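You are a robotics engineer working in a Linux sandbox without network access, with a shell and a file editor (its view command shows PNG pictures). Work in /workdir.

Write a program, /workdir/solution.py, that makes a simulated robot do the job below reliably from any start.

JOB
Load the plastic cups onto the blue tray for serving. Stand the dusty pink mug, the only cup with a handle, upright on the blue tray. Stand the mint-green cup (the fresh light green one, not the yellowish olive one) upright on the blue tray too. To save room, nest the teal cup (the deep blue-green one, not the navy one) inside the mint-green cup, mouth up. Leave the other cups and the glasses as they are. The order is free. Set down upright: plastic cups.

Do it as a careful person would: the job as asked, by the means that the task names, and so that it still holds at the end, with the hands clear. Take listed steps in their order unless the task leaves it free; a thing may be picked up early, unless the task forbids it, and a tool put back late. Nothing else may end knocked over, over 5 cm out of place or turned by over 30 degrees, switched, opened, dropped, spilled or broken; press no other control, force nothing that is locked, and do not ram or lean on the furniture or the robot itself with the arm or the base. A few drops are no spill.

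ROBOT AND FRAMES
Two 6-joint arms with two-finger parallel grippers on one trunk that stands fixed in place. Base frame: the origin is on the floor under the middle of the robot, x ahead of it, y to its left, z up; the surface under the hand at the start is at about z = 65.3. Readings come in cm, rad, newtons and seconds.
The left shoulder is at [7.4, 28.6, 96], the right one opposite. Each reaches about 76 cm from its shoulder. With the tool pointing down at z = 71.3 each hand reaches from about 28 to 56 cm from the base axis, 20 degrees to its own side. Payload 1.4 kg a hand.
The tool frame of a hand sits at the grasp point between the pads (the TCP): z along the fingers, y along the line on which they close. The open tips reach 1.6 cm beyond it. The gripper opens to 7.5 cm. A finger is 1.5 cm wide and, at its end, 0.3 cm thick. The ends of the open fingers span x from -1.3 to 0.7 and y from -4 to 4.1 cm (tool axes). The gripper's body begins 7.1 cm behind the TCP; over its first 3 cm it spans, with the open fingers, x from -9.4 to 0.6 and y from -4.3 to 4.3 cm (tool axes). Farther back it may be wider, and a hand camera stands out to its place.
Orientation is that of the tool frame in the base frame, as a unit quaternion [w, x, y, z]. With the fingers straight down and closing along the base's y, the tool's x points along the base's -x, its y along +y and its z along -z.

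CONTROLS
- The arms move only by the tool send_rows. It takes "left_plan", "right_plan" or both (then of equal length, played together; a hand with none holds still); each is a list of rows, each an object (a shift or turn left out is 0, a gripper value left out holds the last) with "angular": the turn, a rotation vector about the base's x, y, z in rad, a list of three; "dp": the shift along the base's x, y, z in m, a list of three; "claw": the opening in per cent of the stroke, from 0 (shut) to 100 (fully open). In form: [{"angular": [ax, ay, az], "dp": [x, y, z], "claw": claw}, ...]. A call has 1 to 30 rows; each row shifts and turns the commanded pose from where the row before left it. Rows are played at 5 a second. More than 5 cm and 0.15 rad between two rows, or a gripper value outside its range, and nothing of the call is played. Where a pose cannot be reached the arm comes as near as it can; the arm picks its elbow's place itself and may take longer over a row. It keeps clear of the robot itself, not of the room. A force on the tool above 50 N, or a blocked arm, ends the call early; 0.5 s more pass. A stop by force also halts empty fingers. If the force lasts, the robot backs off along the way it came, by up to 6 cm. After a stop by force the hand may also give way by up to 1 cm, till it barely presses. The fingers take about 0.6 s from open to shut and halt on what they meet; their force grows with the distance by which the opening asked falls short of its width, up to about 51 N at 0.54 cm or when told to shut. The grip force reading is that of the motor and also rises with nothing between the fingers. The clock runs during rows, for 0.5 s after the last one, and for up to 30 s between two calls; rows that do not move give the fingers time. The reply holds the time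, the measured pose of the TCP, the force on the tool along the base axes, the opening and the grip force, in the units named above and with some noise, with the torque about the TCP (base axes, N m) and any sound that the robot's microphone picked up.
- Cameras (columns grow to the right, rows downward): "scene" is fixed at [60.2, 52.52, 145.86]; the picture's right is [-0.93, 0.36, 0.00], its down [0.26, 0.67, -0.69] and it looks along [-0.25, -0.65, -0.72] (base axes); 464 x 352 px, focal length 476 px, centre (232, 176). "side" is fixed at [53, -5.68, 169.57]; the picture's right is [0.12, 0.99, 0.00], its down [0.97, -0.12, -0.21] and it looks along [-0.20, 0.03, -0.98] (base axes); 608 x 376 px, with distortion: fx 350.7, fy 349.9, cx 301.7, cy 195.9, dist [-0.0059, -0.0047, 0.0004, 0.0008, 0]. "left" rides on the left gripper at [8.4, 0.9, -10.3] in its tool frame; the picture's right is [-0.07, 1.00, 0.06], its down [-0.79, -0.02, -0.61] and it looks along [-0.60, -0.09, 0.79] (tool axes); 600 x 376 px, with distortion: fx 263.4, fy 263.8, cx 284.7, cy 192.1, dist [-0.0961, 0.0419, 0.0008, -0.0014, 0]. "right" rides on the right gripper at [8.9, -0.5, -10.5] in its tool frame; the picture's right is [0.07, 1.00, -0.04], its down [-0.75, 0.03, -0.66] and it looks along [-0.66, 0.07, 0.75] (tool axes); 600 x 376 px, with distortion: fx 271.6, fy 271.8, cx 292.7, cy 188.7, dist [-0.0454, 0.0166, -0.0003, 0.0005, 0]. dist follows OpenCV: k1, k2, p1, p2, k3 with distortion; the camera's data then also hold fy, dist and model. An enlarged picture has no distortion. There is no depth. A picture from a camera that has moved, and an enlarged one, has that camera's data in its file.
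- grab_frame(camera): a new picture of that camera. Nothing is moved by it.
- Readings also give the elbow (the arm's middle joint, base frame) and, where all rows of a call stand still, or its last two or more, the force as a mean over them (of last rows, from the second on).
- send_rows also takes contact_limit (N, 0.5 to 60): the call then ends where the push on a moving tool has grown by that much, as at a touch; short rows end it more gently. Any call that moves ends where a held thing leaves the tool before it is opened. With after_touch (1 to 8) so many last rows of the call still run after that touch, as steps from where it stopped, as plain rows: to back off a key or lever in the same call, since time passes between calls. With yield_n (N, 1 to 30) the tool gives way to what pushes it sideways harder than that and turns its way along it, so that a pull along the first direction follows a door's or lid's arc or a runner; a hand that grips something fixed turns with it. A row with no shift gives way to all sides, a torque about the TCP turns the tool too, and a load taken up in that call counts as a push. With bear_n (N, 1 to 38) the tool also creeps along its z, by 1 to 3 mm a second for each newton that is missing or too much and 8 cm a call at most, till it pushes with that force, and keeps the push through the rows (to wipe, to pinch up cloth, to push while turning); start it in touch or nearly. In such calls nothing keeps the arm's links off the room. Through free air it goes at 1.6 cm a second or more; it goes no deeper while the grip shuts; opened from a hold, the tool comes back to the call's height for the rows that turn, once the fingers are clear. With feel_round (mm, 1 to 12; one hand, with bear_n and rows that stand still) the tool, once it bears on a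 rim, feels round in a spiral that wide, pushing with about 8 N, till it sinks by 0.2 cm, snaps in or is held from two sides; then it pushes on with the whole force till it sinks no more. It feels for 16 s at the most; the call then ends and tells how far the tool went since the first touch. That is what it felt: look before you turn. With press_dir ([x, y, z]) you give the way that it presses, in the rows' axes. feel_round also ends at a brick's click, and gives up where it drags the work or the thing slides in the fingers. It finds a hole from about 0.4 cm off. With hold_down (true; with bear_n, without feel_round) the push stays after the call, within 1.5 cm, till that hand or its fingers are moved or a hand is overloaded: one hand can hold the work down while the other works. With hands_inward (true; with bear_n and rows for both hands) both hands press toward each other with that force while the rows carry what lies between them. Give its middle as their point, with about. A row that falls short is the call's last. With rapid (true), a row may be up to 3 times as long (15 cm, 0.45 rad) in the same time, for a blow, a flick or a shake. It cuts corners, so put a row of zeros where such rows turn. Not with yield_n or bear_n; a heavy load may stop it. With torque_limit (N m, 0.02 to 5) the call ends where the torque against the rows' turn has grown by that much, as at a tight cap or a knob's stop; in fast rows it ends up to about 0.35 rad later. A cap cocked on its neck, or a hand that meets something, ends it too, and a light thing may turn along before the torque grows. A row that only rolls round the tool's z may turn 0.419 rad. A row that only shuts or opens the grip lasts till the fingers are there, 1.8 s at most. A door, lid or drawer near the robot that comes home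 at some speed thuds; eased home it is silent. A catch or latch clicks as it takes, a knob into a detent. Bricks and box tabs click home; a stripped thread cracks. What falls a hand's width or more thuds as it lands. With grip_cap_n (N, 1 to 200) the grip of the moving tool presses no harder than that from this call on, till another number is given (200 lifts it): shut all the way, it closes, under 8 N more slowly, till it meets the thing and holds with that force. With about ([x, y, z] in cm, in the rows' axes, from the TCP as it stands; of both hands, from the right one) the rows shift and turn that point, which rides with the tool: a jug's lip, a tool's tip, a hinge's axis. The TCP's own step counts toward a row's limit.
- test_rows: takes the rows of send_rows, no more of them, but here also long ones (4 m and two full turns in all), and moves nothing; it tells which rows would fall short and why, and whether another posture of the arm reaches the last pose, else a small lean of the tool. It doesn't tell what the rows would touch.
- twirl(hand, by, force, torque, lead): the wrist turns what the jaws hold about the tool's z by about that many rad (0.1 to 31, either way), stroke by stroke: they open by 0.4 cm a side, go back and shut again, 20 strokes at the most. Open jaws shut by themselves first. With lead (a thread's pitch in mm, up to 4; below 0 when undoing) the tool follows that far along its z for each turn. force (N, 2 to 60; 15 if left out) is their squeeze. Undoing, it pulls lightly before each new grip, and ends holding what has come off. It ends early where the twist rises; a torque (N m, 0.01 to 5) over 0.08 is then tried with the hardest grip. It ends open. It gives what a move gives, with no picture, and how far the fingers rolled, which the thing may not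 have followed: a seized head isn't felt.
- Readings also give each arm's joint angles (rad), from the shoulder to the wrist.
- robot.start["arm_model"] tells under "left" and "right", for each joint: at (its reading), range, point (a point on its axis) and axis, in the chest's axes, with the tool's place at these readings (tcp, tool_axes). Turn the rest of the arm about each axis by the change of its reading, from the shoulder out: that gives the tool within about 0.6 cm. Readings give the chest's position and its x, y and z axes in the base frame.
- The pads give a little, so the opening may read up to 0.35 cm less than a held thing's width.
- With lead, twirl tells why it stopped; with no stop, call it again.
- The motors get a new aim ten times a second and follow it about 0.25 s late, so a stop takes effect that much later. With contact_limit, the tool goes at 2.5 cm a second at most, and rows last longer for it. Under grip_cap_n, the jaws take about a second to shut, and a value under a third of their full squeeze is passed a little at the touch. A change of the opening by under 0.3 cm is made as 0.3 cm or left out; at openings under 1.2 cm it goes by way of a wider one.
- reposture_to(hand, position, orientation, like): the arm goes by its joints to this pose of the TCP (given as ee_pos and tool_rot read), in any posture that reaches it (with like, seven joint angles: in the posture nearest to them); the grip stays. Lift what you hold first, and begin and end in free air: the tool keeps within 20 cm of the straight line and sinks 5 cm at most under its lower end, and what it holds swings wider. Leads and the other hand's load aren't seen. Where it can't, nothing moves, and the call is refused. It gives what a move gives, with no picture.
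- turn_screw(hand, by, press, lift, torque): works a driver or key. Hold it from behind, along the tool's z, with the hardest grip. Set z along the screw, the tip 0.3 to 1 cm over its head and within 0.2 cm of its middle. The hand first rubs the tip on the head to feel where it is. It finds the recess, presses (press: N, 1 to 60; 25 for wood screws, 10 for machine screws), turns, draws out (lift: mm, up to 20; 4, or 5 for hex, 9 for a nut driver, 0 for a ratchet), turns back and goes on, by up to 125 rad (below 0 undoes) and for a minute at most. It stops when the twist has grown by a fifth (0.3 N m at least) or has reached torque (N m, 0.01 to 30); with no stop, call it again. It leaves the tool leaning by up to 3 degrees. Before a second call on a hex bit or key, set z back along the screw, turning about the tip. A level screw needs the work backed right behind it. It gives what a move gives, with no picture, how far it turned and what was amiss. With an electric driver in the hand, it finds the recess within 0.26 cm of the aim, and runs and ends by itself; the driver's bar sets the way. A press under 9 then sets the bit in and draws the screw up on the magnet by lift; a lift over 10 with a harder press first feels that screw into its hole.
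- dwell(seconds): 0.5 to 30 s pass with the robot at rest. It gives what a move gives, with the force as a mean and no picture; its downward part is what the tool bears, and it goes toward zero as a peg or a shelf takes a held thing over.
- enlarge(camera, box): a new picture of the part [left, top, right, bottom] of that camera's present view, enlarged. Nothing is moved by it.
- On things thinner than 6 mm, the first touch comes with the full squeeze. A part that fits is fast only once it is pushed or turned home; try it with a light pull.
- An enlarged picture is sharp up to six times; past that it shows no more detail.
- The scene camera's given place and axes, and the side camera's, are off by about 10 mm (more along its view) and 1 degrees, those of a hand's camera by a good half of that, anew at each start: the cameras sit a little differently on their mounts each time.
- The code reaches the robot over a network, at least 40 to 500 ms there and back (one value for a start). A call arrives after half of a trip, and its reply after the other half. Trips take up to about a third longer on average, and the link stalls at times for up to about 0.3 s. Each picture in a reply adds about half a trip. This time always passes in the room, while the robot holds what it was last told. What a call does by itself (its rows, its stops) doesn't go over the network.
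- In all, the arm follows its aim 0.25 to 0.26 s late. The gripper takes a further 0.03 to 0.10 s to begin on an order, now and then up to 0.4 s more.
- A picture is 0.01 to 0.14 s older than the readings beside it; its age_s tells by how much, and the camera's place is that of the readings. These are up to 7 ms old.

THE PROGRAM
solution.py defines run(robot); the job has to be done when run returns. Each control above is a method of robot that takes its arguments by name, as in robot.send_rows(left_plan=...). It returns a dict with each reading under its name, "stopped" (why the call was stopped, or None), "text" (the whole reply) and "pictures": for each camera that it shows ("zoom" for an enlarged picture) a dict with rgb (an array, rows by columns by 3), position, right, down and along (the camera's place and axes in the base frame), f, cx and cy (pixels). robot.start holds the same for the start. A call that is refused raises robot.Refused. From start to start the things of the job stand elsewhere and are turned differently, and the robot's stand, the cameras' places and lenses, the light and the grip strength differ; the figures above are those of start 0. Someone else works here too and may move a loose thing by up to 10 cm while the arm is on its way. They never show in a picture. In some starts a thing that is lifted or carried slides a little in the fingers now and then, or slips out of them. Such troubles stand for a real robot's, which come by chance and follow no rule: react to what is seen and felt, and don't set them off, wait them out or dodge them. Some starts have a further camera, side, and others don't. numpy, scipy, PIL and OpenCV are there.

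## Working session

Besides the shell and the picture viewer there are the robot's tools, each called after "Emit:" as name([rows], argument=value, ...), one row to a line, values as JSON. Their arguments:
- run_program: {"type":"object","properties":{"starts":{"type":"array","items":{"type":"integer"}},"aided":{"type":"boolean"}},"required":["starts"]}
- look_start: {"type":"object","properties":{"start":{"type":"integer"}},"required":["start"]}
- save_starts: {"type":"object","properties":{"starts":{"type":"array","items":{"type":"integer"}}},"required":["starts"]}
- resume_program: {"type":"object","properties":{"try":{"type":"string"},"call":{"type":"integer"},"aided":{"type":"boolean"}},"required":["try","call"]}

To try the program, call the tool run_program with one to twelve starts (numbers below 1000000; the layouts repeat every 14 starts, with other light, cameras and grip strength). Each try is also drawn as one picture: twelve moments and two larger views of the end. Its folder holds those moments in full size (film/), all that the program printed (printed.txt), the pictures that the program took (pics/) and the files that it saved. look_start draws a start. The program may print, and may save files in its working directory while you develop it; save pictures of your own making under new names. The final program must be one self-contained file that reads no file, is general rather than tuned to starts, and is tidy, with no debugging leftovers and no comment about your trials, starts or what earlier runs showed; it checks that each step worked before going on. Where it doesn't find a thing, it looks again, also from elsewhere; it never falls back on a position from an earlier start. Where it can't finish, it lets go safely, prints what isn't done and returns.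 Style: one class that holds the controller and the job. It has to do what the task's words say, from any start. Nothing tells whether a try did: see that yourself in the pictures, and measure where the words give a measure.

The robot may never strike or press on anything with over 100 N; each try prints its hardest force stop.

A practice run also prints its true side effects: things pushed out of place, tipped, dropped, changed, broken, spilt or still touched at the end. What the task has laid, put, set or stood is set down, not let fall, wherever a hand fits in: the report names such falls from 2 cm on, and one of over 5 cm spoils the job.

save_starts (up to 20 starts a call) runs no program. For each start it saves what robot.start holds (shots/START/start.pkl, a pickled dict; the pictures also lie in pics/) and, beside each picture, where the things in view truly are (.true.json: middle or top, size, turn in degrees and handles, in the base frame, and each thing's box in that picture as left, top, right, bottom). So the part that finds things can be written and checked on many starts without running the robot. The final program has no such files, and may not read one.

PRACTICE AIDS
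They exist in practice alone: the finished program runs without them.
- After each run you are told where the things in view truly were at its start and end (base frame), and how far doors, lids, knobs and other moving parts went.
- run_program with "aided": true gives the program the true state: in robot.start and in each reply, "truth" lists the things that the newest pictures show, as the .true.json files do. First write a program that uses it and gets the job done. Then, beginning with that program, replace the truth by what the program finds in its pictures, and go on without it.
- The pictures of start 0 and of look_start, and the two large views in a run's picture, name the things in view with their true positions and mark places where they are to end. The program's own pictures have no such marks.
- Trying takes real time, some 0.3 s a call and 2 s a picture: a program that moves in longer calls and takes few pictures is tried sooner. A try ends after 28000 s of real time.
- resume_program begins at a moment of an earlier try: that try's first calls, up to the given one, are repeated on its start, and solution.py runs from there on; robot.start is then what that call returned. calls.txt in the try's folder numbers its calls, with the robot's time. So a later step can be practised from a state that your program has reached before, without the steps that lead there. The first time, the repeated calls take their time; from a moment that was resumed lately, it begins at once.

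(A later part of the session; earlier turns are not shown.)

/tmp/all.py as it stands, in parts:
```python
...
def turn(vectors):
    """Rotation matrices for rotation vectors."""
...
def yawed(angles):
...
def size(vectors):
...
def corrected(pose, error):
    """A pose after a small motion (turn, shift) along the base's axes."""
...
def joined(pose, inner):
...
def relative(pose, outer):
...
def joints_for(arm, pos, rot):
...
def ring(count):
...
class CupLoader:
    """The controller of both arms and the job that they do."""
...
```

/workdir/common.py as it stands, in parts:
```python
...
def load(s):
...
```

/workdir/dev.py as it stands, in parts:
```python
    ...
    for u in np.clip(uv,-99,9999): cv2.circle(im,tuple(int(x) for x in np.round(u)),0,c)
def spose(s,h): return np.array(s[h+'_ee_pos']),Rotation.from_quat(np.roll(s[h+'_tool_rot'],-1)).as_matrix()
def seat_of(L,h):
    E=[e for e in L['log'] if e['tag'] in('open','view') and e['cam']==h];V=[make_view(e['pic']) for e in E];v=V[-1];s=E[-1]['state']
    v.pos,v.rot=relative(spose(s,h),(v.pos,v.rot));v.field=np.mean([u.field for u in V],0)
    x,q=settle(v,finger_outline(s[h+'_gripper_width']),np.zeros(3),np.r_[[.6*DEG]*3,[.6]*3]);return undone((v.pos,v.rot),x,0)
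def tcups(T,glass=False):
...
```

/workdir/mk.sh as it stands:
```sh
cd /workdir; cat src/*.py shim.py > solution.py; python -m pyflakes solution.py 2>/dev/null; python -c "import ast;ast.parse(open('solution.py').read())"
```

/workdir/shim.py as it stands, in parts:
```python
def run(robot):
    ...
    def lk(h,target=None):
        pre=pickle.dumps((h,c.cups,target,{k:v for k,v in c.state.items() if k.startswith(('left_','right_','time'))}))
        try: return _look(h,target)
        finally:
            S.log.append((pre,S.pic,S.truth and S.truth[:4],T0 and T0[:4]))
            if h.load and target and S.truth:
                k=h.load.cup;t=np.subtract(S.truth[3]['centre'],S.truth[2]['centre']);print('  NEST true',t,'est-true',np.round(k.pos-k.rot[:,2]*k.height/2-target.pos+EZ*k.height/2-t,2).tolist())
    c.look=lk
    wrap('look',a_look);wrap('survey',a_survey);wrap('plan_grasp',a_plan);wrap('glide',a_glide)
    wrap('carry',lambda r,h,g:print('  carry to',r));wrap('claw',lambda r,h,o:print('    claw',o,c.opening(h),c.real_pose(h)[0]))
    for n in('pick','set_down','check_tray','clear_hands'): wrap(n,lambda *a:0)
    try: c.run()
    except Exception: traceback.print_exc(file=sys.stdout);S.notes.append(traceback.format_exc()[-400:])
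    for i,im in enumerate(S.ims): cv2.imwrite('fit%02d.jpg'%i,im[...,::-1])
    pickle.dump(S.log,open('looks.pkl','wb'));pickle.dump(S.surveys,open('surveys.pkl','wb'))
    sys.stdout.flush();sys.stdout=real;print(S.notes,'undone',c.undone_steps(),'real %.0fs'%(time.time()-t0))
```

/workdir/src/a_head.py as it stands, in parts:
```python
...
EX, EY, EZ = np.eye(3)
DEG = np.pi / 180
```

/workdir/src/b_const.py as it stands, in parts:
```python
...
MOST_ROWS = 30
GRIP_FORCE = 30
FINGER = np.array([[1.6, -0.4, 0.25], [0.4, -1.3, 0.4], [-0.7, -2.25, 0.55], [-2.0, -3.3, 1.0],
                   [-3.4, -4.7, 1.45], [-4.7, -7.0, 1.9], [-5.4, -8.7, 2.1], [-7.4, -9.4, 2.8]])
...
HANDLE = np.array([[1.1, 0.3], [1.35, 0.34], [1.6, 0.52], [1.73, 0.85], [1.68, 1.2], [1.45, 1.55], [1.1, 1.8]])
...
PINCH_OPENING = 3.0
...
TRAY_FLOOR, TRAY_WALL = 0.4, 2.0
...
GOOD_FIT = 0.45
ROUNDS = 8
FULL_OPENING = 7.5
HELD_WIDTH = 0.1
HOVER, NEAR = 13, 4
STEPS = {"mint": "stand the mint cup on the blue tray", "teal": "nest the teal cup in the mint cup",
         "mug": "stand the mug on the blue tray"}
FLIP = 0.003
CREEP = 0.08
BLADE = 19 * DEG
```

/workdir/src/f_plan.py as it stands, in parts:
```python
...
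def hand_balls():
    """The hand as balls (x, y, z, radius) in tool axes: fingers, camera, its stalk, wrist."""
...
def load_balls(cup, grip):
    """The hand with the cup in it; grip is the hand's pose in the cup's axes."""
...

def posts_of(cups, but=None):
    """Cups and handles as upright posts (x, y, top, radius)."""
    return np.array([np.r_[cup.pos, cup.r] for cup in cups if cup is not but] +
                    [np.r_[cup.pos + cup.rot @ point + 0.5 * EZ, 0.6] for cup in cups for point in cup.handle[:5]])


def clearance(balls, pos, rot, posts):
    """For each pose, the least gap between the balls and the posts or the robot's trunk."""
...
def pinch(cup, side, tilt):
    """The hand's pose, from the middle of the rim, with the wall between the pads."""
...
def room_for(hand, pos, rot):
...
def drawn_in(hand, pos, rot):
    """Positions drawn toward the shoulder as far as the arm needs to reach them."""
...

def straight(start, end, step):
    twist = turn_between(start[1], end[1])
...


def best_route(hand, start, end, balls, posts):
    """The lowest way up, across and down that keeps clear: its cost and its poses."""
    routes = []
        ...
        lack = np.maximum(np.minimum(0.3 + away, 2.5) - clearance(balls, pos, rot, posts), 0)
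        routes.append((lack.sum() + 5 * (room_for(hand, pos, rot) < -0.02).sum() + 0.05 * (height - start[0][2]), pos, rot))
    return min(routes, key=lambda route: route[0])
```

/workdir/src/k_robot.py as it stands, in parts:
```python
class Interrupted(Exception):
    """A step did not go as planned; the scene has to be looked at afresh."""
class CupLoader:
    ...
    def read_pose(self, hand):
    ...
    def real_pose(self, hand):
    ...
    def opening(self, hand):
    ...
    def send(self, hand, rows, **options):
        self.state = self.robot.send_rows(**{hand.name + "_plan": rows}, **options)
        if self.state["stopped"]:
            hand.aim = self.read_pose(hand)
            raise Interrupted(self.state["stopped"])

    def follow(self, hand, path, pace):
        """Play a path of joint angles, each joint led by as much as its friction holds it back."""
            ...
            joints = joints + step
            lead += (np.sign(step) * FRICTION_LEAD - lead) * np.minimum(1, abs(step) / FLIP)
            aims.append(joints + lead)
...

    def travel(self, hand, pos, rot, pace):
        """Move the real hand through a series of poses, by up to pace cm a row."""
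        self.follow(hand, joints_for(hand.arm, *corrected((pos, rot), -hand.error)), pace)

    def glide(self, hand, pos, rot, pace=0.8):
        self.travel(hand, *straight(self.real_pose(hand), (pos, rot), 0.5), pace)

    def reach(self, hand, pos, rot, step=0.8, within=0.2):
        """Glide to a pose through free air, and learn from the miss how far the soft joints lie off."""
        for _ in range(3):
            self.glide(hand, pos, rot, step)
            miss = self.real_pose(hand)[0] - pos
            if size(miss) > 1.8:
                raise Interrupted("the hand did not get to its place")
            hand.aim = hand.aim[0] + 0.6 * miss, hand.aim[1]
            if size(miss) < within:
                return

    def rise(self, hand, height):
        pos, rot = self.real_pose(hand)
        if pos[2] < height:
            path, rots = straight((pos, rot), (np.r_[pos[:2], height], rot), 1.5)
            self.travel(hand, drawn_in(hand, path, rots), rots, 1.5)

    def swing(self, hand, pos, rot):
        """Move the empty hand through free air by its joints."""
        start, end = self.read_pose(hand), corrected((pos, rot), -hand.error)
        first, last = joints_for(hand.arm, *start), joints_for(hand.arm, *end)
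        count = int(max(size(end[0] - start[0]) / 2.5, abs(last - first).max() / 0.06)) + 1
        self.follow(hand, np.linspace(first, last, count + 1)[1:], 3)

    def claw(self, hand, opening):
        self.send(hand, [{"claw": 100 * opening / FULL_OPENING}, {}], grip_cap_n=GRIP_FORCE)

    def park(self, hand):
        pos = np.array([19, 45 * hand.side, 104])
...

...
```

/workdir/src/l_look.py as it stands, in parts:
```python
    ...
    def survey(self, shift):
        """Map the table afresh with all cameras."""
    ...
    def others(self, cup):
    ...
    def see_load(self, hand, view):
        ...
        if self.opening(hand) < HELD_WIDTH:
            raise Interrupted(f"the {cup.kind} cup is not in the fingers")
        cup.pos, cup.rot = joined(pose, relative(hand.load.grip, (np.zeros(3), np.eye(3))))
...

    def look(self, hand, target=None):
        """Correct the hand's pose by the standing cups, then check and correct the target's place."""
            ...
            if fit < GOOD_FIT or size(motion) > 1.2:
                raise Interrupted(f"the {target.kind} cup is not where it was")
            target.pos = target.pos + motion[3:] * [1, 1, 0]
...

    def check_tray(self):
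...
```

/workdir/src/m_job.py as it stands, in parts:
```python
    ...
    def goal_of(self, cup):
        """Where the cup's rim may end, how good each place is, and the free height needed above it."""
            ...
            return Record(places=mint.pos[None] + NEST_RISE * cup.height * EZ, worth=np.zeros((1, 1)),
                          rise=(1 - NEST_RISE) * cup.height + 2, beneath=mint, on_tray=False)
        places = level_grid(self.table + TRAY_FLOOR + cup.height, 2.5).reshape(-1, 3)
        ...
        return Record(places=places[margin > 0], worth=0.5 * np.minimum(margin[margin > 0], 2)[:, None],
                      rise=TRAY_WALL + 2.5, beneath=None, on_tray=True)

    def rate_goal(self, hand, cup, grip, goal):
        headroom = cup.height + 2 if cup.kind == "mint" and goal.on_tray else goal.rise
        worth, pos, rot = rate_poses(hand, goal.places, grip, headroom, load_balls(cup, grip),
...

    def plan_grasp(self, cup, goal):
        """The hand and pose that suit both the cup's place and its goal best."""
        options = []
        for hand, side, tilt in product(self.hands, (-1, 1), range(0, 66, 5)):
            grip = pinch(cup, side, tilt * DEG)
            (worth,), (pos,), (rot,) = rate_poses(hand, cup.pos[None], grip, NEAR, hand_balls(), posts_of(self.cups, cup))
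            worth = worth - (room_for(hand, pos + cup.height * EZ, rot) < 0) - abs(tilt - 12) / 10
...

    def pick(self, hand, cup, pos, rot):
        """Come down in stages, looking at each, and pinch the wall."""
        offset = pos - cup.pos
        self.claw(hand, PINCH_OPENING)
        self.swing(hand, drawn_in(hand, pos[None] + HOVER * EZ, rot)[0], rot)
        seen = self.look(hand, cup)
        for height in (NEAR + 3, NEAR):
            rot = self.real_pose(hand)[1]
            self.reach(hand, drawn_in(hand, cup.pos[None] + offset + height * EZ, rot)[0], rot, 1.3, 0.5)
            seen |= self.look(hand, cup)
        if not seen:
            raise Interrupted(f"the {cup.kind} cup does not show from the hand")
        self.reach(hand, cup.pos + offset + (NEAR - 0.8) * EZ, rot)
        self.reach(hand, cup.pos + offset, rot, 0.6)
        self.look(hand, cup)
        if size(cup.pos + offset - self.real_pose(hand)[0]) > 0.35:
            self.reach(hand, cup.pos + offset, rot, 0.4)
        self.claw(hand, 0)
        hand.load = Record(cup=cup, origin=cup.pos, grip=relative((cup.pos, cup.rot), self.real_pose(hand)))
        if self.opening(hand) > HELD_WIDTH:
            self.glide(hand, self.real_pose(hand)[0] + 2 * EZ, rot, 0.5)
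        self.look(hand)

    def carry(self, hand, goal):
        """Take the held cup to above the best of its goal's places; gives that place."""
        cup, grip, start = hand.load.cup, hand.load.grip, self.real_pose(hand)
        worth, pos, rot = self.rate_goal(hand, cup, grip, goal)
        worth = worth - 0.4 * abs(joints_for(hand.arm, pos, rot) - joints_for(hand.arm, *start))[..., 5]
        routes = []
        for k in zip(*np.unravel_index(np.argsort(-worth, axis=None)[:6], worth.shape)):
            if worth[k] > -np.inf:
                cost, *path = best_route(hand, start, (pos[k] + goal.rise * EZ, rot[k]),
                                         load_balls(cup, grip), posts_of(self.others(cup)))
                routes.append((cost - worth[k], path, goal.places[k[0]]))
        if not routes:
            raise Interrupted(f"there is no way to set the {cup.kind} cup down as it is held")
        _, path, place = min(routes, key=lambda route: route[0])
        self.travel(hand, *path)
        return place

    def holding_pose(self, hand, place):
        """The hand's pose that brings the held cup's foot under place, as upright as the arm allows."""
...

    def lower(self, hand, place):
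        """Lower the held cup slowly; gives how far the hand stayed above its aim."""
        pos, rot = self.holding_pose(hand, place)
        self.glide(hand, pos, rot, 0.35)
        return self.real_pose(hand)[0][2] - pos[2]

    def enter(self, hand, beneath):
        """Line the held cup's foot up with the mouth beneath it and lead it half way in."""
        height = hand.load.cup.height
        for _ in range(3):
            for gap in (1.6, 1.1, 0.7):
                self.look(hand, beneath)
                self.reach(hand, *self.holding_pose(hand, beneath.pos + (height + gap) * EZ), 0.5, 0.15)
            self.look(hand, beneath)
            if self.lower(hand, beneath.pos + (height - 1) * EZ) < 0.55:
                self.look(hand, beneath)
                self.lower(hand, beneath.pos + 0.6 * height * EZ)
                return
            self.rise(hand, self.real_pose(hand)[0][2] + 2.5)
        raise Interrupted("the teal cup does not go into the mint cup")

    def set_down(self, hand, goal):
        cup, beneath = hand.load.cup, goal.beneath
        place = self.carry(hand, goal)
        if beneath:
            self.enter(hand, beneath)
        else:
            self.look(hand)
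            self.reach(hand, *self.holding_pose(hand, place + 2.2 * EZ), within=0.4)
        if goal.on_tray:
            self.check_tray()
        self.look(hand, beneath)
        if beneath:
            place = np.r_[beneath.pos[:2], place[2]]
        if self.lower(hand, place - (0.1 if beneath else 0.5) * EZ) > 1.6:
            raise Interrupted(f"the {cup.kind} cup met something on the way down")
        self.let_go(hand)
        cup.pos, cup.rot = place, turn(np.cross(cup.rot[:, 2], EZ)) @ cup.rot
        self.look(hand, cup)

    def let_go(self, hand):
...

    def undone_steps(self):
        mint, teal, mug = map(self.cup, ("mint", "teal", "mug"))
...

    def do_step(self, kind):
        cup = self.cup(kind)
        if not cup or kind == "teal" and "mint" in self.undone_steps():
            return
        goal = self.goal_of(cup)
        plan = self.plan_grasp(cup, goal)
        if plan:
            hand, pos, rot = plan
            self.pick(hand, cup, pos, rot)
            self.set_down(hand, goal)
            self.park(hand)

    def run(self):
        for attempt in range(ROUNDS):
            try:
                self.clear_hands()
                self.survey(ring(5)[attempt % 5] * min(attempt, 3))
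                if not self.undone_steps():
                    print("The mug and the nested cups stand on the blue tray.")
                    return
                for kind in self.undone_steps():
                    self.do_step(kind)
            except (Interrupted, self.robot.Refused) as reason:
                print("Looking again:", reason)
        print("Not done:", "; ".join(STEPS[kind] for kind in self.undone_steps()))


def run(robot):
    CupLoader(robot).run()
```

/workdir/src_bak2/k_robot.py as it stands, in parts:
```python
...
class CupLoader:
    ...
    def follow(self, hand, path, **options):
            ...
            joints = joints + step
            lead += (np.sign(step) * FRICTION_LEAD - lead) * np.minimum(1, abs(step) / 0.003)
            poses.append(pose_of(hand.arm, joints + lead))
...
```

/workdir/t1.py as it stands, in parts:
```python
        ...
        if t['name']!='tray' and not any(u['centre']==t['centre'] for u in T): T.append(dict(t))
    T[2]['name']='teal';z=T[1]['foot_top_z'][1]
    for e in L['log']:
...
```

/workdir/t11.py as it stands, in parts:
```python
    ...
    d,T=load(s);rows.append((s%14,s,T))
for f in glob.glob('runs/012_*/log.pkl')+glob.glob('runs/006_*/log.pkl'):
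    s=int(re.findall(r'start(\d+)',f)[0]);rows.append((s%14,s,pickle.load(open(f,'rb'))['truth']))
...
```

View /workdir/v/a.png

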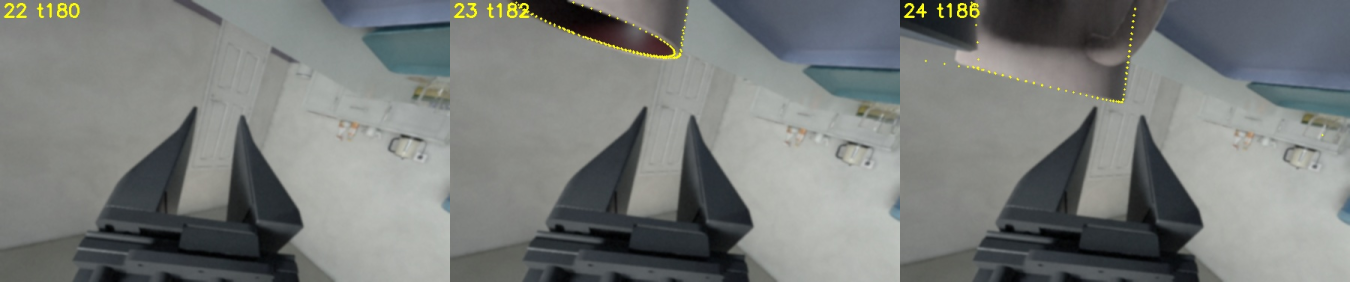

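```bash
cd /workdir && python - <<'E'
p='src/k_robot.py';s=open(p).read()
s=s.replace('''        if self.state["stopped"]:
            hand.aim = self.read_pose(hand)
            raise Interrupted(self.state["stopped"])
''','''        if self.state["stopped"] or "out of reach" in self.state["text"]:
            hand.aim = self.read_pose(hand)
            raise Interrupted(self.state["stopped"] or "the arm fell short")
''')
old=s[s.index("    def travel("):s.index("    def swing(")]
new='''    def travel(self, hand, pos, rot, pace):
        """Move the real hand through a series of poses, by up to pace cm a row."""
        self.follow(hand, joints_for(hand.arm, *corrected((drawn_in(hand, pos, rot), rot), -hand.error)), pace)

    def glide(self, hand, pos, rot, pace):
        """Move the real hand in a straight line; gives by how much it missed."""
        self.travel(hand, *straight(self.real_pose(hand), (pos, rot)), pace)
        return self.real_pose(hand)[0] - drawn_in(hand, pos[None], rot)[0]

    def reach(self, hand, pos, rot, pace, within):
        """Glide to a pose through free air, and learn from the miss how far the soft joints lie off."""
        for _ in range(4):
            miss = self.glide(hand, pos, rot, pace)
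            if size(miss) > 2:
                raise Interrupted("the hand did not get to its place")
            hand.aim = hand.aim[0] + 0.5 * miss, hand.aim[1]
            if size(miss * [1, 1, 0.6]) < within:
                return

    def rise(self, hand, height):
        pos, rot = self.real_pose(hand)
        if pos[2] < height:
            self.glide(hand, np.r_[pos[:2], height], rot, 1.5)

'''
s=s.replace(old,new)
old=s[s.index("    def swing("):s.index("    def park(")]
new='''    def swing(self, hand, pos, rot):
        """Move the empty hand through free air by its joints."""
        first, last = (joints_for(hand.arm, *pose) for pose in (self.read_pose(hand), corrected((pos, rot), -hand.error)))
        self.follow(hand, np.linspace(first, last, 40)[1:], 3)

    def claw(self, hand, opening, force=CUP_GRIP):
        self.send(hand, [{"claw": 100 * opening / FULL_OPENING}, {}], grip_cap_n=force)

'''
s=s.replace(old,new).replace("abs(step) / FLIP","abs(step) / 0.003")
open(p,'w').write(s)

p='src/b_const.py';s=open(p).read()
s=s.replace("GRIP_FORCE = 30\n","CUP_GRIP, MUG_GRIP = 15, 25\n").replace("FLIP = 0.003\n","").replace("ROUNDS = 8","ROUNDS = 10")
open(p,'w').write(s)

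p='src/f_plan.py';s=open(p).read()
s=s.replace("def straight(start, end, step):","def straight(start, end, step=0.5):")
open(p,'w').write(s)

p='src/m_job.py';s=open(p).read()
s=s.replace('''range(0, 66, 5)):
            grip = pinch(cup, side, tilt * DEG)
''','''range(0, 76, 5)):
            grip = pinch(cup, side, tilt * DEG)
            if lowest(hand_balls(), *grip) < TRAY_WALL - cup.height:
                continue
''')
old=s[s.index("    def pick("):s.index("    def holding_pose(")]
new='''    def pick(self, hand, cup, pos, rot):
        """Come down in stages, looking at each, and pinch the wall."""
        offset = pos - cup.pos
        self.claw(hand, PINCH_OPENING)
        self.swing(hand, drawn_in(hand, pos[None] + HOVER * EZ, rot)[0], rot)
        seen = self.look(hand, cup)
        for height in (NEAR + 3, NEAR):
            self.reach(hand, cup.pos + offset + height * EZ, rot, 1.3, 0.5)
            seen |= self.look(hand, cup)
        if not seen:
            raise Interrupted(f"the {NAMES[cup.kind]} does not show from the hand")
        self.reach(hand, cup.pos + offset + (NEAR - 0.8) * EZ, rot, 0.6, 0.2)
        for _ in range(3):
            self.reach(hand, cup.pos + offset, rot, 0.6, 0.2)
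            self.look(hand, cup)
            if size(drawn_in(hand, cup.pos[None] + offset, rot) - self.real_pose(hand)[0]) < 0.4:
                break
        self.claw(hand, 0, MUG_GRIP if cup.kind == "mug" else CUP_GRIP)
        pose = self.real_pose(hand)
        hand.load = Record(cup=cup, origin=cup.pos, taken_at=pose, grip=relative((cup.pos, cup.rot), pose))
        if self.opening(hand) > HELD_WIDTH:
            self.glide(hand, pose[0] + 2 * EZ, rot, 0.5)
        self.look(hand)

    def route_to(self, hand, pos, rot):
        cup = hand.load.cup
        return best_route(hand, self.real_pose(hand), (pos, rot), load_balls(cup, hand.load.grip), posts_of(self.others(cup)))

    def carry(self, hand, goal):
        """Take the held cup to above the best of its goal's places; gives that place."""
        cup = hand.load.cup
        worth, pos, rot = self.rate_goal(hand, cup, hand.load.grip, goal)
        worth = worth - 0.4 * abs(joints_for(hand.arm, pos, rot) - joints_for(hand.arm, *self.real_pose(hand)))[..., 5]
        routes = []
        for k in zip(*np.unravel_index(np.argsort(-worth, axis=None)[:6], worth.shape)):
            if worth[k] > -np.inf:
                cost, path = self.route_to(hand, pos[k] + goal.rise * EZ, rot[k])
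                routes.append((cost - worth[k], path, goal.places[k[0]]))
        if not routes:
            raise Interrupted(f"there is no way to set the {NAMES[cup.kind]} down as it is held")
        _, path, place = min(routes, key=lambda route: route[0])
        self.travel(hand, *path, CARRY_PACE)
        return place

'''
s=s.replace(old,new)
old=s[s.index("    def lower("):s.index("    def undone_steps(")]
new='''    def lower(self, hand, place):
        """Lower the held cup slowly; gives how far the hand stayed above its aim."""
        return self.glide(hand, *self.holding_pose(hand, place), 0.4)[2]

    def enter(self, hand, beneath):
        """Line the held cup's foot up with the mouth beneath it and lead it in."""
        height = hand.load.cup.height
        for _ in range(3):
            for gap in (1.6, 1.1, 0.7):
                self.look(hand, beneath)
                self.reach(hand, *self.holding_pose(hand, beneath.pos + (height + gap) * EZ), 0.5, 0.15)
            self.look(hand, beneath)
            if self.lower(hand, beneath.pos + (height - 1) * EZ) < 0.55:
                self.look(hand, beneath)
                return
            self.rise(hand, self.real_pose(hand)[0][2] + 2.5)
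        raise Interrupted("the teal cup does not go into the mint cup")

    def set_down(self, hand, place, beneath):
        cup = hand.load.cup
        if beneath:
            self.enter(hand, beneath)
            place = np.r_[beneath.pos[:2], place[2]]
        else:
            self.look(hand)
            self.reach(hand, *self.holding_pose(hand, place + 2.2 * EZ), 0.8, 0.4)
            self.check_tray()
            self.look(hand)
        if self.lower(hand, place - (0.1 if beneath else 0.5) * EZ) > 1.6:
            raise Interrupted(f"the {NAMES[cup.kind]} met something on the way down")
        self.let_go(hand, place)
        self.look(hand, cup)

    def let_go(self, hand, place):
        cup, hand.load = hand.load.cup, None
        cup.pos, cup.rot = place, turn(np.cross(cup.rot[:, 2], EZ)) @ cup.rot
        self.claw(hand, 2.2)
        self.rise(hand, self.real_pose(hand)[0][2] + NEAR)

    def clear_hands(self):
        """Put whatever is held back where it stood, and take both hands out of the way."""
        for hand in sorted(self.hands, key=lambda hand: hand.load is None):
            if hand.load and self.opening(hand) > HELD_WIDTH:
                pos, rot = hand.load.taken_at
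                self.travel(hand, *self.route_to(hand, pos + NEAR * EZ, rot)[1], CARRY_PACE)
                self.look(hand)
                self.lower(hand, hand.load.origin - 0.5 * EZ)
            if hand.load:
                self.let_go(hand, hand.load.origin)
            self.park(hand)

'''
s=s.replace(old,new)
old=s[s.index("    def do_step("):s.index("\n\ndef run(robot)")]
new='''    def do_step(self, kind):
        """Take one cup to its goal; tells whether there was a way to."""
        cup = self.cup(kind)
        if not cup or not self.tray or kind == "teal" and "mint" in self.undone_steps():
            return False
        goal = self.goal_of(cup)
        plan = self.plan_grasp(cup, goal)
        if plan:
            hand, pos, rot = plan
            self.pick(hand, cup, pos, rot)
            self.set_down(hand, self.carry(hand, goal), goal.beneath)
            self.park(hand)
        return bool(plan)

    def run(self):
        idle = 0
        for attempt in range(ROUNDS):
            try:
                self.clear_hands()
                self.survey(ring(5)[attempt % 5] * min(attempt, 3))
                if not self.undone_steps() or idle == 3:
                    break
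                idle = 0 if sum(map(self.do_step, self.undone_steps())) else idle + 1
            except (Interrupted, self.robot.Refused) as reason:
                print("Looking again:", reason)
        with suppress(Interrupted, self.robot.Refused):
            self.clear_hands()
        undone = "; ".join(STEPS[kind] for kind in self.undone_steps())
        print(f"Not done: {undone}." if undone else "The mug and the nested cups stand on the blue tray.")
'''
s=s.replace(old,new)
s=s.replace(", on_tray=False","").replace(", on_tray=True","").replace('cup.kind == "mint" and goal.on_tray','cup.kind == "mint"')
open(p,'w').write(s)
p='src/f_plan.py';s=open(p).read()
s=s.replace("def posts_of(",'''def lowest(balls, pos, rot):
    """The height of the lowest point of these balls at each pose."""
    return (pos[..., 2:] + rot[..., 2, :] @ balls[:, :3].T - balls[:, 3]).min(-1)


def posts_of(''')
open(p,'w').write(s)
p='src/l_look.py';s=open(p).read()
s=s.replace("{cup.kind} cup","{NAMES[cup.kind]}").replace("{target.kind} cup","{NAMES[target.kind]}")
open(p,'w').write(s)
open('src/b_const.py','a').write('NAMES = {"mint": "mint cup", "teal": "teal cup", "mug": "mug"}\n')
E
cat src/a_head.py src/e_map.py
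```

```text
"""Load the mug and the mint cup onto the blue tray and nest the teal cup in the mint one.

Lengths are in cm and angles in rad, in the base frame. A pose is (position, rotation matrix).
Cups are modelled as cones whose place is the middle of the rim. They are too wide for the
gripper, so they are pinched by the wall, one finger inside and one outside.
"""
from itertools import product
from types import SimpleNamespace as Record

import cv2
import numpy as np
from scipy.optimize import least_squares
from scipy.spatial.transform import Rotation

EX, EY, EZ = np.eye(3)
DEG = np.pi / 180


# ---------------------------------------------------------------- the map

def place_view(view, error):
    """Put a view where its camera is if the hand or stand that bears it is off by this error."""
    view.error = error
    view.pos, view.rot = joined(corrected(view.bearer, error), view.seat)


def match_rims(view, cups, spread):
    """Pair cups with the view's rims, by trying many likely errors of its pose."""
    rims = [rim for rim in view.rims if rim.vote > 0.45]
    if len(rims) < 3:
        return []
    places, seen = np.array([cup.pos for cup in cups]), np.array([rim.pixels for rim in rims])
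    unlike = np.array([[cup.shade - rim.shade for rim in rims] for cup in cups]) / [1.5, 0.3, 0.3]
    alike, chance = np.exp(-size(unlike)**2), np.random.default_rng(0)
    trials = chance.normal(size=(4000, 6))
    for scatter in (0.3, 0.12, 0.05, 0):
        pixels = project(view, moved(places, trials * spread, view.pos))
        gaps = size(pixels[:, :, None] - seen.mean(1)) / size(seen.std(1))
        fits = alike * np.exp(-(gaps / (0.4 + 2 * scatter))**2)
        order = np.argsort(0.05 * size(trials)**2 - fits.max(2).sum(1))
        trials = np.resize(trials[order[:25]], (1000, 6)) + scatter * chance.normal(size=(1000, 6))
    pairs = [(k, rims[fit.argmax()]) for k, fit in enumerate(fits[order[0]]) if fit.max() > 0.25]
    return pairs if len(pairs) >= 3 else []


def adjust(views, cups, spread):
    """Make the views' poses and the cups agree; gives the rim height and radius that most cups share."""
    matched = [(view, pairs) for view in views for pairs in [match_rims(view, cups, spread)] if pairs]
    if len(matched) < 3:
        raise Interrupted("too few views show the same cups")
    plain = np.array([cup.shade[0] < -0.6 and cup.shade[1] < 0.1 for cup in cups])
    circles, spokes, count = np.array([np.r_[cup.pos, cup.r] for cup in cups]), ring(6), 6 * len(matched)
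    tables = [([k for k, _ in pairs], np.array([rim.pixels for _, rim in pairs])) for _, pairs in matched]

    def misfit(values):
        errors, shared, now = values[:count].reshape(-1, 6), values[count:count + 2], values[count + 2:].reshape(-1, 4)
        parts = [(now[plain, 2:] - shared) / 0.1, (now - circles) / 20]
        for (view, _), (which, pixels), error in zip(matched, tables, errors):
            place_view(view, error)
            rims = now[which, None, :3] + now[which, None, 3:] * spokes
            parts += [(project(view, rims) - pixels) / 1.5, 0.5 * error / view.spread]
        return np.concatenate([part.ravel() for part in parts])

    start = np.r_[np.ravel([view.error for view, _ in matched]), np.median(circles[plain, 2:], axis=0), circles.ravel()]
    for loss in ("soft_l1", "cauchy"):
        start = least_squares(misfit, start, loss=loss, x_scale="jac", ftol=1e-4, max_nfev=25).x
    misfit(start)
    return [view for view, _ in matched], start[count], start[count + 1]


def rim_support(view, centres, radii):
    """How much of each level circle shows as an edge."""
    spokes = ring(32)[:, None]
    points = centres[:, None, None] + spokes * np.add.outer(radii, [-0.15, 0, 0.15])[:, None, :, None]
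    pixels = project(view, points)
    way = project(view, points + 0.01 * np.cross(EZ, spokes)) - pixels
    return (edge_score(sample(view.field, pixels), way) * unmasked(view.blind, pixels)).max(2).mean(1)


def gather_rims(views, level):
    """The rims on which several views agree, each at the height where they agree best."""
    heights, found = level + np.arange(-10, 7, 0.2), []
    for rim in sorted((rim for view in views for rim in view.rims if rim.vote > 0.4), key=lambda rim: -rim.vote):
        eye, circle = rim.view.pos, on_level(rim.view, rim.pixels, level)
        scale = (heights - eye[2]) / (level - eye[2])
        centres, radii = eye + scale[:, None] * (circle.mean(0) - eye), scale * size(circle.std(0))
        if any(size(centres - other.pos).min() < 0.4 and other.worth > 1.5 for other in found):
            continue
        support = np.array([rim_support(view, centres, radii) for view in views])
        worth = np.maximum(support - 0.35, 0).sum(0)
        best = worth.argmax()
        witnesses = [view for view, share in zip(views, support[:, best]) if share > 0.5]
        if len(witnesses) > 1 and worth[best] > 0.7 and heights[best] > level - 5 and 2.2 < radii[best] < 5.2:
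            shades = [mouth_shade(view, centres[best], radii[best]) for view in witnesses]
            traced = np.median([np.hstack(trace_rim(view, centres[best], radii[best])) for view in witnesses], axis=0)
            found.append(Record(pos=traced[:3], r=traced[3], worth=worth[best], shade=np.median(shades, axis=0)))
    rims = []
    for rim in sorted(found, key=lambda rim: -rim.worth):
        if all(size((rim.pos - other.pos)[:2]) > 0.8 * (rim.r + other.r) for other in rims):
            rims.append(rim)
    return rims


def map_rims(views, level):
    """Correct the views by the cups that they share; gives these views, all rims, and the cups' level and radius."""
    for view in views:
        view.grey = table_colour(view, level - 9.5)
        view.rims = find_rims(view, level, np.arange(2.4, 5.6, 0.16))
    rims = max(([rim for rim in view.rims if rim.vote > 0.55 and rim.shade[0] < -0.5 and 2.8 < rim.r < 5]
                for view in views if view.spread is FIXED_SPREAD), key=len)
    if len(rims) < 3:
        raise Interrupted("too few cups are in sight")
    placed, level, radius = adjust(views, rims, np.r_[HAND_SPREAD[:3], 2.5, 2.5, 4])
    for view in views:
        view.rims = find_rims(view, level, radius * np.arange(0.75, 1.65, 0.05))
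    placed, level, radius = adjust(views, gather_rims(placed, level), 1.2 * HAND_SPREAD)
    return placed, gather_rims(placed, level), level, radius


def name_cups(rims, level, radius):
    """Tell cups from glasses by their dark mouths, and the wanted cups by their hues."""
    table, cups = level - SHAPES["cup"][2] * radius, []
    strays = np.array([size(rim.shade[1:] - list(HUES.values())) for rim in rims])
    for k, rim in enumerate(rims):
        hue = strays[k].argmin()
        kind = list(HUES)[hue] if strays[:, hue].argmin() == k else "cup"
        if kind == "cup" and (rim.shade[0] > -0.55 or abs(rim.pos[2] - level) > 1):
            cups.append(make_cup("glass", rim.pos, rim.r, rim.pos[2] - table))
        else:
            cups.append(make_cup(kind, rim.pos + 0.1 * EZ, rim.r if kind == "mug" else radius))
    return cups, table


def bare_shades(view, points, cups):
    """The shades at points, and which of them no hand or cup covers."""
    hidden, pixels = view.blind.copy(), project(view, points)
    for cup in cups:
        if cup.kind != "glass":
            fill_hull(hidden, view, hull_of(cup), 3)
    return shade(view, sample(view.rgb, pixels)), unmasked(hidden, pixels)


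def blue_patch(views, cups, top):
    """The points of the largest blue area on the level of the tray's edge."""
    grid = level_grid(top, 0.25)
    shades, seen = map(np.array, zip(*(bare_shades(view, grid, cups) for view in views)))
    blue = cv2.blur((shades @ [0, 0.5, 1] * seen).sum(0) / (seen.sum(0) + 0.01), (3, 3))
    mask = cv2.morphologyEx((blue > 0.5 * np.percentile(blue, 96)).astype(np.uint8), cv2.MORPH_OPEN, np.ones((9, 9)))
    count, labels, stats, _ = cv2.connectedComponentsWithStats(mask)
    return grid[labels == (1 + stats[1:, cv2.CC_STAT_AREA].argmax() if count > 1 else -1)]


def find_tray(views, cups, top):
    """The blue rectangle: its middle, its two axes and its half sizes."""
    patch = blue_patch(views, cups, top)
    if len(patch) < 5000:
        raise Interrupted("the blue tray is not in sight")
    middle, sides, angle = cv2.minAreaRect(patch[:, :2].astype(np.float32))
    return Record(pos=np.r_[middle, top], axes=yawed(angle * DEG)[:, :2], half=np.array(sides) / 2)


def depth_in(tray, points):
    """How far points lie inside the tray's edge, seen from above."""
    return (tray.half - abs((points - tray.pos) @ tray.axes)).min(-1)


def find_handle(views, cups, mug):
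    """Points along the mug's handle, from the middle of its rim: where pink shows beside its body."""
    handles = mug.r * (ring(72)[:, None] * HANDLE[:, :1] - EZ * HANDLE[:, 1:])
    pink = 0
    for view in views:
        shades, seen = bare_shades(view, mug.pos + handles, cups)
        pink = pink + (seen * np.clip(shades[..., 1] - 0.05, -0.05, 0.15)).sum(1)
    return handles[np.argmax(pink + np.roll(pink, 1) + np.roll(pink, -1))]
```

```bash
cd /workdir && sed -i 's/^from itertools import product/from contextlib import suppress\nfrom itertools import product/' src/a_head.py && echo "CARRY_PACE = 1.3" >> src/b_const.py && python - <<'E'
s=open('shim.py').read()
s=s.replace("lambda r,h,o:print","lambda r,h,o,*a:print")
s=s.replace("-t,2).tolist())","-t,2).tolist(),'hd %.0f'%(np.arctan2(-c.real_pose(h)[1][0,1],c.real_pose(h)[1][1,1])/DEG),'side',np.sign((k.pos-c.real_pose(h)[0])@c.real_pose(h)[1][:,1]))")
open('shim.py','w').write(s)
E
sh mk.sh
```

```text
(no output)
```

Emit:
run_program(starts=[44,37,35], aided=true)

```text
start 44: the program ran to its end; ended at 135 s after 55 calls; force stops 0; side effects: cup mint is still touched; picture: runs/022_start44/film.png
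truly, at the start (base frame, cm): mug middle [73.4, -6.7, 77.7], turned -179.0 degrees; tray middle [62.3, 15.2, 73.4], turned 89.0 degrees; mint plastic cup middle [46.1, -1.1, 77.5], turned -107.0 degrees; plastic cup middle [29.6, -6.9, 77.5], turned 25.0 degrees; slim glass middle [38.5, 15.4, 79.3], turned -17.0 degrees; floral glass middle [38.0, 23.9, 78.7], turned 33.0 degrees; plain highball glass middle [32.0, 31.6, 79.1], turned -17.0 degrees; faceted glass middle [37.8, 5.4, 78.3], turned 36.0 degrees; short glass middle [33.7, 39.5, 76.8], turned 94.0 degrees; plastic cup middle [43.5, -10.4, 77.5], turned -67.0 degrees; short glass middle [33.3, 48.1, 76.8], turned 154.0 degrees; pale grey plastic cup middle [57.9, -6.1, 77.5], turned 104.0 degrees; olive plastic cup middle [59.7, -25.1, 77.5], turned -124.0 degrees
truly, at the end (base frame, cm): mug middle [73.4, -6.7, 77.7], turned -179.0 degrees; tray middle [62.3, 15.2, 73.4], turned 89.0 degrees; mint plastic cup middle [46.1, -0.9, 79.0], turned -105.0 degrees; plastic cup middle [29.6, -6.9, 77.5], turned 25.0 degrees; faceted glass middle [37.8, 5.4, 78.3], turned 36.0 degrees; plastic cup middle [43.5, -10.4, 77.5], turned -67.0 degrees; pale grey plastic cup middle [57.9, -6.1, 77.5], turned 104.0 degrees; slim glass middle [38.5, 15.4, 79.3], turned -17.0 degrees; navy plastic cup middle [52.5, -16.0, 77.5], turned -122.0 degrees; floral glass middle [38.0, 23.9, 78.7], turned 33.0 degrees; dark grey plastic cup middle [68.7, -14.3, 77.5], turned 93.0 degrees; olive plastic cup middle [59.7, -25.1, 77.5], turned -124.0 degrees; plain highball glass middle [32.0, 31.6, 79.1], turned -17.0 degrees; short glass middle [33.7, 39.5, 76.8], turned 94.0 degrees; tray middle [60.4, 43.9, 73.4],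 turned 93.0 degrees
['mint l hd-12 t15 gap4.2 room0.65', '", line 1051, in do_step\n    self.set_down(hand, self.carry(hand, goal), goal.beneath)\n                        ~~~~~~~~~~^^^^^^^^^^^^\n  File "solution.py", line 1113, in g\n    try: r=f(*a,**k);return r\n           ~^^^^^^^^\n  File "solution.py", line 964, in carry\n    cost, path = self.route_to(hand, pos[k] + goal.rise * EZ, rot[k])\n    ^^^^^^^^^^\nValueError: too many values to unpack (expected 2)\n'] undone ['mint', 'teal', 'mug'] real 125s

start 37: the program ran to its end; ended at 234 s after 98 calls; force stops 0; side effects: cup mint is still touched; picture: runs/022_start37/film.png
truly, at the start (base frame, cm): mug middle [62.1, 1.5, 73.7], turned 162.0 degrees; tray middle [61.5, 18.6, 69.3], turned 89.0 degrees; mint plastic cup middle [45.1, 2.6, 73.2], turned -109.0 degrees; plastic cup middle [26.3, 0.5, 73.2], turned -63.0 degrees; floral glass middle [38.2, 26.2, 74.6], turned 31.0 degrees; slim glass middle [38.4, 18.3, 75.1], turned -19.0 degrees; plain highball glass middle [32.7, 33.6, 75.0], turned -19.0 degrees; plastic cup middle [42.4, -6.1, 73.2], turned -69.0 degrees; faceted glass middle [35.2, 9.1, 74.2], turned 37.0 degrees; short glass middle [31.6, 41.6, 72.7], turned 84.0 degrees; navy plastic cup middle [50.4, -10.2, 73.2], turned -109.0 degrees; pale grey plastic cup middle [51.7, -1.1, 73.2], turned 91.0 degrees; olive plastic cup middle [53.7, -20.1, 73.2], turned -90.0 degrees; short glass middle [38.0, 49.5, 72.7], turned 123.0 degrees; short glass middle [34.2, 58.6, 72.7], turned 126.0 degrees; dark grey plastic cup middle [67.1, -14.6, 73.2], turned 121.0 degrees
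truly, at the end (base frame, cm): mug middle [62.1, 1.5, 73.7], turned 162.0 degrees; tray middle [61.5, 18.6, 69.3], turned 89.0 degrees; mint plastic cup middle [37.8, 1.5, 74.4], turned -111.0 degrees; plastic cup middle [26.3, 0.5, 73.2], turned -63.0 degrees; plastic cup middle [42.4, -6.1, 73.2], turned -69.0 degrees; faceted glass middle [35.2, 9.1, 74.2], turned 37.0 degrees; pale grey plastic cup middle [51.7, -1.1, 73.2], turned 91.0 degrees; navy plastic cup middle [50.4, -10.2, 73.2], turned -109.0 degrees; slim glass middle [38.4, 18.3, 75.1], turned -19.0 degrees; olive plastic cup middle [53.7, -20.1, 73.2], turned -90.0 degrees; floral glass middle [38.2, 26.2, 74.6], turned 31.0 degrees; plain highball glass middle [32.7, 33.6, 75.0], turned -19.0 degrees; dark grey plastic cup middle [67.1, -14.6, 73.2], turned 121.0 degrees; short glass middle [31.6, 41.6, 72.7], turned 84.0 degrees
['mint l hd-84 t10 gap3.1 room0.90', 't119 look: the mint cup is not where it was', 'mint l hd-36 t10 gap3.0 room0.82', '", line 1051, in do_step\n    self.set_down(hand, self.carry(hand, goal), goal.beneath)\n                        ~~~~~~~~~~^^^^^^^^^^^^\n  File "solution.py", line 1113, in g\n    try: r=f(*a,**k);return r\n           ~^^^^^^^^\n  File "solution.py", line 964, in carry\n    cost, path = self.route_to(hand, pos[k] + goal.rise * EZ, rot[k])\n    ^^^^^^^^^^\nValueError: too many values to unpack (expected 2)\n'] undone ['mint', 'teal', 'mug'] real 226s

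start 35: the program ran to its end; ended at 144 s after 57 calls; force stops 0; side effects: cup mint is still touched; picture: runs/022_start35/film.png
truly, at the start (base frame, cm): mug middle [22.9, -0.2, 71.5], turned 98.0 degrees; tray middle [55.9, 8.4, 67.7], turned 88.0 degrees; mint plastic cup middle [37.6, -5.1, 71.3], turned -97.0 degrees; plastic cup middle [51.8, -14.4, 71.3], turned -17.0 degrees; plastic cup middle [35.7, -13.5, 71.3], turned -73.0 degrees; navy plastic cup middle [41.3, -21.2, 71.3], turned -145.0 degrees; pale grey plastic cup middle [45.2, -9.3, 71.3], turned 87.0 degrees; olive plastic cup middle [49.3, -27.1, 71.3], turned -105.0 degrees; slim glass middle [33.8, 10.8, 73.3], turned -23.0 degrees; faceted glass middle [33.6, 4.0, 72.4], turned 52.0 degrees; floral glass middle [34.2, 18.6, 72.8], turned 27.0 degrees; plain highball glass middle [26.9, 26.1, 73.2], turned -63.0 degrees; dark grey plastic cup middle [62.8, -18.5, 71.3], turned 98.0 degrees; short glass middle [27.8, 36.0, 70.9], turned 79.0 degrees
truly, at the end (base frame, cm): mug middle [22.9, -0.2, 71.5], turned 98.0 degrees; tray middle [55.9, 8.6, 67.7], turned 88.0 degrees; mint plastic cup middle [37.6, -4.8, 72.9], turned -95.0 degrees; plastic cup middle [51.8, -14.4, 71.3], turned -17.0 degrees; faceted glass middle [33.6, 4.0, 72.4], turned 52.0 degrees; plastic cup middle [35.7, -13.5, 71.3], turned -73.0 degrees; pale grey plastic cup middle [45.2, -9.3, 71.3], turned 87.0 degrees; slim glass middle [33.8, 10.8, 73.3], turned -23.0 degrees; navy plastic cup middle [41.3, -21.2, 71.3], turned -145.0 degrees; floral glass middle [34.2, 18.6, 72.8], turned 27.0 degrees; olive plastic cup middle [49.3, -27.1, 71.3], turned -105.0 degrees; plain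 highball glass middle [26.9, 26.1, 73.2], turned -63.0 degrees; dark grey plastic cup middle [62.8, -18.5, 71.3], turned 98.0 degrees; short glass middle [27.8, 36.0, 70.9], turned 79.0 degrees
['mint l hd-90 t10 gap3.1 room1.01', '", line 1051, in do_step\n    self.set_down(hand, self.carry(hand, goal), goal.beneath)\n                        ~~~~~~~~~~^^^^^^^^^^^^\n  File "solution.py", line 1113, in g\n    try: r=f(*a,**k);return r\n           ~^^^^^^^^\n  File "solution.py", line 964, in carry\n    cost, path = self.route_to(hand, pos[k] + goal.rise * EZ, rot[k])\n    ^^^^^^^^^^\nValueError: too many values to unpack (expected 2)\n'] undone ['mint', 'teal', 'mug'] real 135s
```

```bash
cd /workdir && python - <<'E'
p='src/f_plan.py';s=open(p).read()
s=s.replace("        routes.append((lack.sum() + 5 * (room_for(hand, pos, rot) < -0.02).sum() + 0.05 * (height - start[0][2]), pos, rot))",
"        cost = lack.sum() + 5 * (room_for(hand, pos, rot) < -0.02).sum() + 0.05 * (height - start[0][2])\n        routes.append((cost, (pos, rot)))")
open(p,'w').write(s)
E
cat > stub.py <<'E'
from dev import *
import sys,copy,time,os
class Fake:
    class Refused(Exception): pass
    def __init__(s,d): s.start=d;s.st=dict(d);s.rows=0;s.trace=[]
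    def send_rows(s,**k):
        for h in('left','right'):
            rows=k.get(h+'_plan',[])
            if len(rows)>30: raise ValueError
            for r in rows:
                assert size(r.get('dp',[0]))<=.05 and size(r.get('angular',[0]))<=.15,r
                p,R=spose(s.st,h);s.rows+=1
                s.st[h+'_ee_pos']=p+100*np.array(r.get('dp',0));s.st[h+'_tool_rot']=np.roll(Rotation.from_matrix(turn(r.get('angular',[0,0,0]))@R).as_quat(),1)
                if 'claw' in r: s.st[h+'_gripper_width']=max(.45,r['claw']*.075)
                s.hook(h)
        s.st.update(stopped=None,text='');return dict(s.st)
    def test_rows(s,**k): return dict(text='')
def truth_of(s):
    T=load(s)[1]
    for f in glob.glob('runs/012_*/log.pkl')+glob.glob('runs/006_*/log.pkl')+glob.glob('runs/00[34]_*/log.pkl'):
        if int(f.split('start')[1].split('/')[0])%14==s%14:
            l=pickle.load(open(f,'rb'))['truth']
            if l[0]['centre']==T[0]['centre']: T+=[t for t in l if not any(u['name']==t['name'] and size(np.subtract(u['centre'],t['centre']))<1 for u in T)]
    return T
def scene(s):
    f=f'/tmp/T{s}.pkl'
    if not os.path.exists(f): pickle.dump(truth_of(s),open(f,'wb'))
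    T=pickle.load(open(f,'rb'));cups=tcups(T,True);m=cups[0];a=T[0]['yaw']*DEG
    m.handle=m.r*(np.array([np.cos(a),np.sin(a),0])*HANDLE[:,:1]-EZ*HANDLE[:,1:])
    t=T[1];tray=Record(pos=np.r_[t['centre'][:2],t['foot_top_z'][1]],axes=yawed(t['yaw']*DEG)[:,:2],half=np.array(t['size'][:2])/2)
    return cups,tray,T[2]['foot_top_z'][0]
class Stub(CupLoader):
    def survey(c,shift): pass
    def look(c,h,t=None):
        if h.load: h.load.cup.pos,h.load.cup.rot=joined(c.real_pose(h),relative(h.load.grip,(np.zeros(3),np.eye(3))))
        return True
    def check_tray(c): pass
    def plan_grasp(c,cup,goal):
        r=CupLoader.plan_grasp(c,cup,goal);c.target=cup
        if r: h,p,R=r;c.notes.append('%s %s hd%.0f t%.0f g%.1f r%.2f'%(cup.kind,h.name[0],np.arctan2(-R[0,1],R[1,1])/DEG,np.arcsin(-R[2,0])/DEG,clearance(hand_balls(),p[None],R[None],posts_of(c.cups,cup))[0],room_for(h,p,R)))
        else: c.notes.append(cup.kind+' NOPLAN')
        return r
def trial(s,edit=None):
    f=Fake(load(s)[0]);c=Stub(f);c.cups,c.tray,c.table=scene(s);c.level=c.cup('mint').pos[2];c.notes=[];c.target=None;c.gap=9;c.top=0
    if edit: edit(c)
    def hook(n):
        h=[h for h in c.hands if h.name==n][0];p,R=c.real_pose(h)
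        o=[k for k in c.cups if k is not c.target and not(c.target and c.target.kind=='teal' and k.kind=='mint')]
        c.gap=min(c.gap,clearance(load_balls(h.load.cup,h.load.grip) if h.load else hand_balls(),p[None],R[None],posts_of(o))[0])
        if h.load: c.top=max(c.top,p[2]-c.level)
    f.hook=hook;c.run();return c
if __name__=='__main__':
    for s in eval(sys.argv[1]):
        t=time.time();c=trial(s);print(s,c.notes,'gap %.1f top %.0f'%(c.gap,c.top),'apart %.1f'%size((c.cup('mug').pos-c.cup('mint').pos)[:2]),c.robot.rows,'%.0fs'%(time.time()-t))
E
export OMP_NUM_THREADS=1; python stub.py "range(14)" | grep -v "^The mug"
```

```text
0 ['mint l hd-90 t10 g3.5 r1.06', 'teal l hd-90 t10 g3.3 r0.57', 'mug r hd-6 t30 g3.2 r1.22'] gap 1.9 top 13 apart 10.6 1263 8s
1 ['mint l hd-18 t10 g3.5 r0.65', 'teal l hd-108 t10 g3.5 r0.64', 'mug r hd-30 t15 g3.0 r0.54'] gap 0.7 top 15 apart 7.9 1479 8s
2 ['mint l hd-0 t15 g3.0 r0.80', 'teal l hd-90 t15 g4.0 r0.65', 'mug r hd36 t69 g1.1 r0.38'] gap 0.7 top 16 apart 14.6 1524 7s
Not done: nest the teal cup in the mint cup; stand the mug on the blue tray.
3 ['mint l hd24 t10 g1.3 r0.74', 'teal NOPLAN', 'mug NOPLAN', 'teal NOPLAN', 'mug NOPLAN', 'teal NOPLAN', 'mug NOPLAN', 'teal NOPLAN', 'mug NOPLAN'] gap -1.3 top 20 apart 25.7 328 6s
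Not done: stand the mint cup on the blue tray; nest the teal cup in the mint cup; stand the mug on the blue tray.
4 ['mint NOPLAN', 'mug NOPLAN', 'mint NOPLAN', 'mug NOPLAN', 'mint NOPLAN', 'mug NOPLAN'] gap 8.8 top 0 apart 16.4 60 1s
Not done: stand the mint cup on the blue tray; nest the teal cup in the mint cup; stand the mug on the blue tray.
5 ['mint NOPLAN', 'mug NOPLAN', 'mint NOPLAN', 'mug NOPLAN', 'mint NOPLAN', 'mug NOPLAN'] gap 9.0 top 0 apart 32.3 63 1s
6 ['mint l hd-72 t15 g2.9 r0.83', 'teal l hd-108 t15 g3.9 r0.75', 'mug l hd-60 t50 g3.4 r0.72'] gap -0.1 top 18 apart 20.6 1387 9s
Not done: stand the mint cup on the blue tray; nest the teal cup in the mint cup.
7 ['mint NOPLAN', 'mug l hd-132 t20 g2.5 r0.76', 'mint NOPLAN', 'mint NOPLAN', 'mint NOPLAN'] gap -2.1 top 21 apart 25.9 363 11s
Not done: stand the mint cup on the blue tray; nest the teal cup in the mint cup; stand the mug on the blue tray.
8 ['mint NOPLAN', 'mug NOPLAN', 'mint NOPLAN', 'mug NOPLAN', 'mint NOPLAN', 'mug NOPLAN'] gap 6.3 top 0 apart 16.8 62 1s
Not done: stand the mint cup on the blue tray; nest the teal cup in the mint cup; stand the mug on the blue tray.
9 ['mint NOPLAN', 'mug NOPLAN', 'mint NOPLAN', 'mug NOPLAN', 'mint NOPLAN', 'mug NOPLAN'] gap 9.0 top 0 apart 18.6 51 1s
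10 ['mint l hd-90 t15 g4.2 r0.93', 'teal l hd6 t15 g3.0 r0.59', 'mug r hd-36 t55 g1.2 r0.34'] gap 0.9 top 14 apart 10.6 1470 5s
11 ['mint l hd-6 t15 g3.5 r0.73', 'teal r hd-30 t50 g1.5 r0.52', 'mug r hd78 t45 g2.6 r0.63'] gap 0.4 top 15 apart 10.6 1363 6s
12 ['mint l hd-78 t15 g2.8 r0.75', 'teal l hd-0 t15 g3.4 r0.95', 'mug r hd-54 t20 g3.2 r0.63'] gap 1.2 top 19 apart 10.3 1475 8s
13 ['mint l hd-108 t10 g4.6 r0.65', 'teal l hd6 t10 g3.8 r0.60', 'mug r hd-24 t25 g2.9 r0.57'] gap 0.5 top 16 apart 7.9 1547 6s
```

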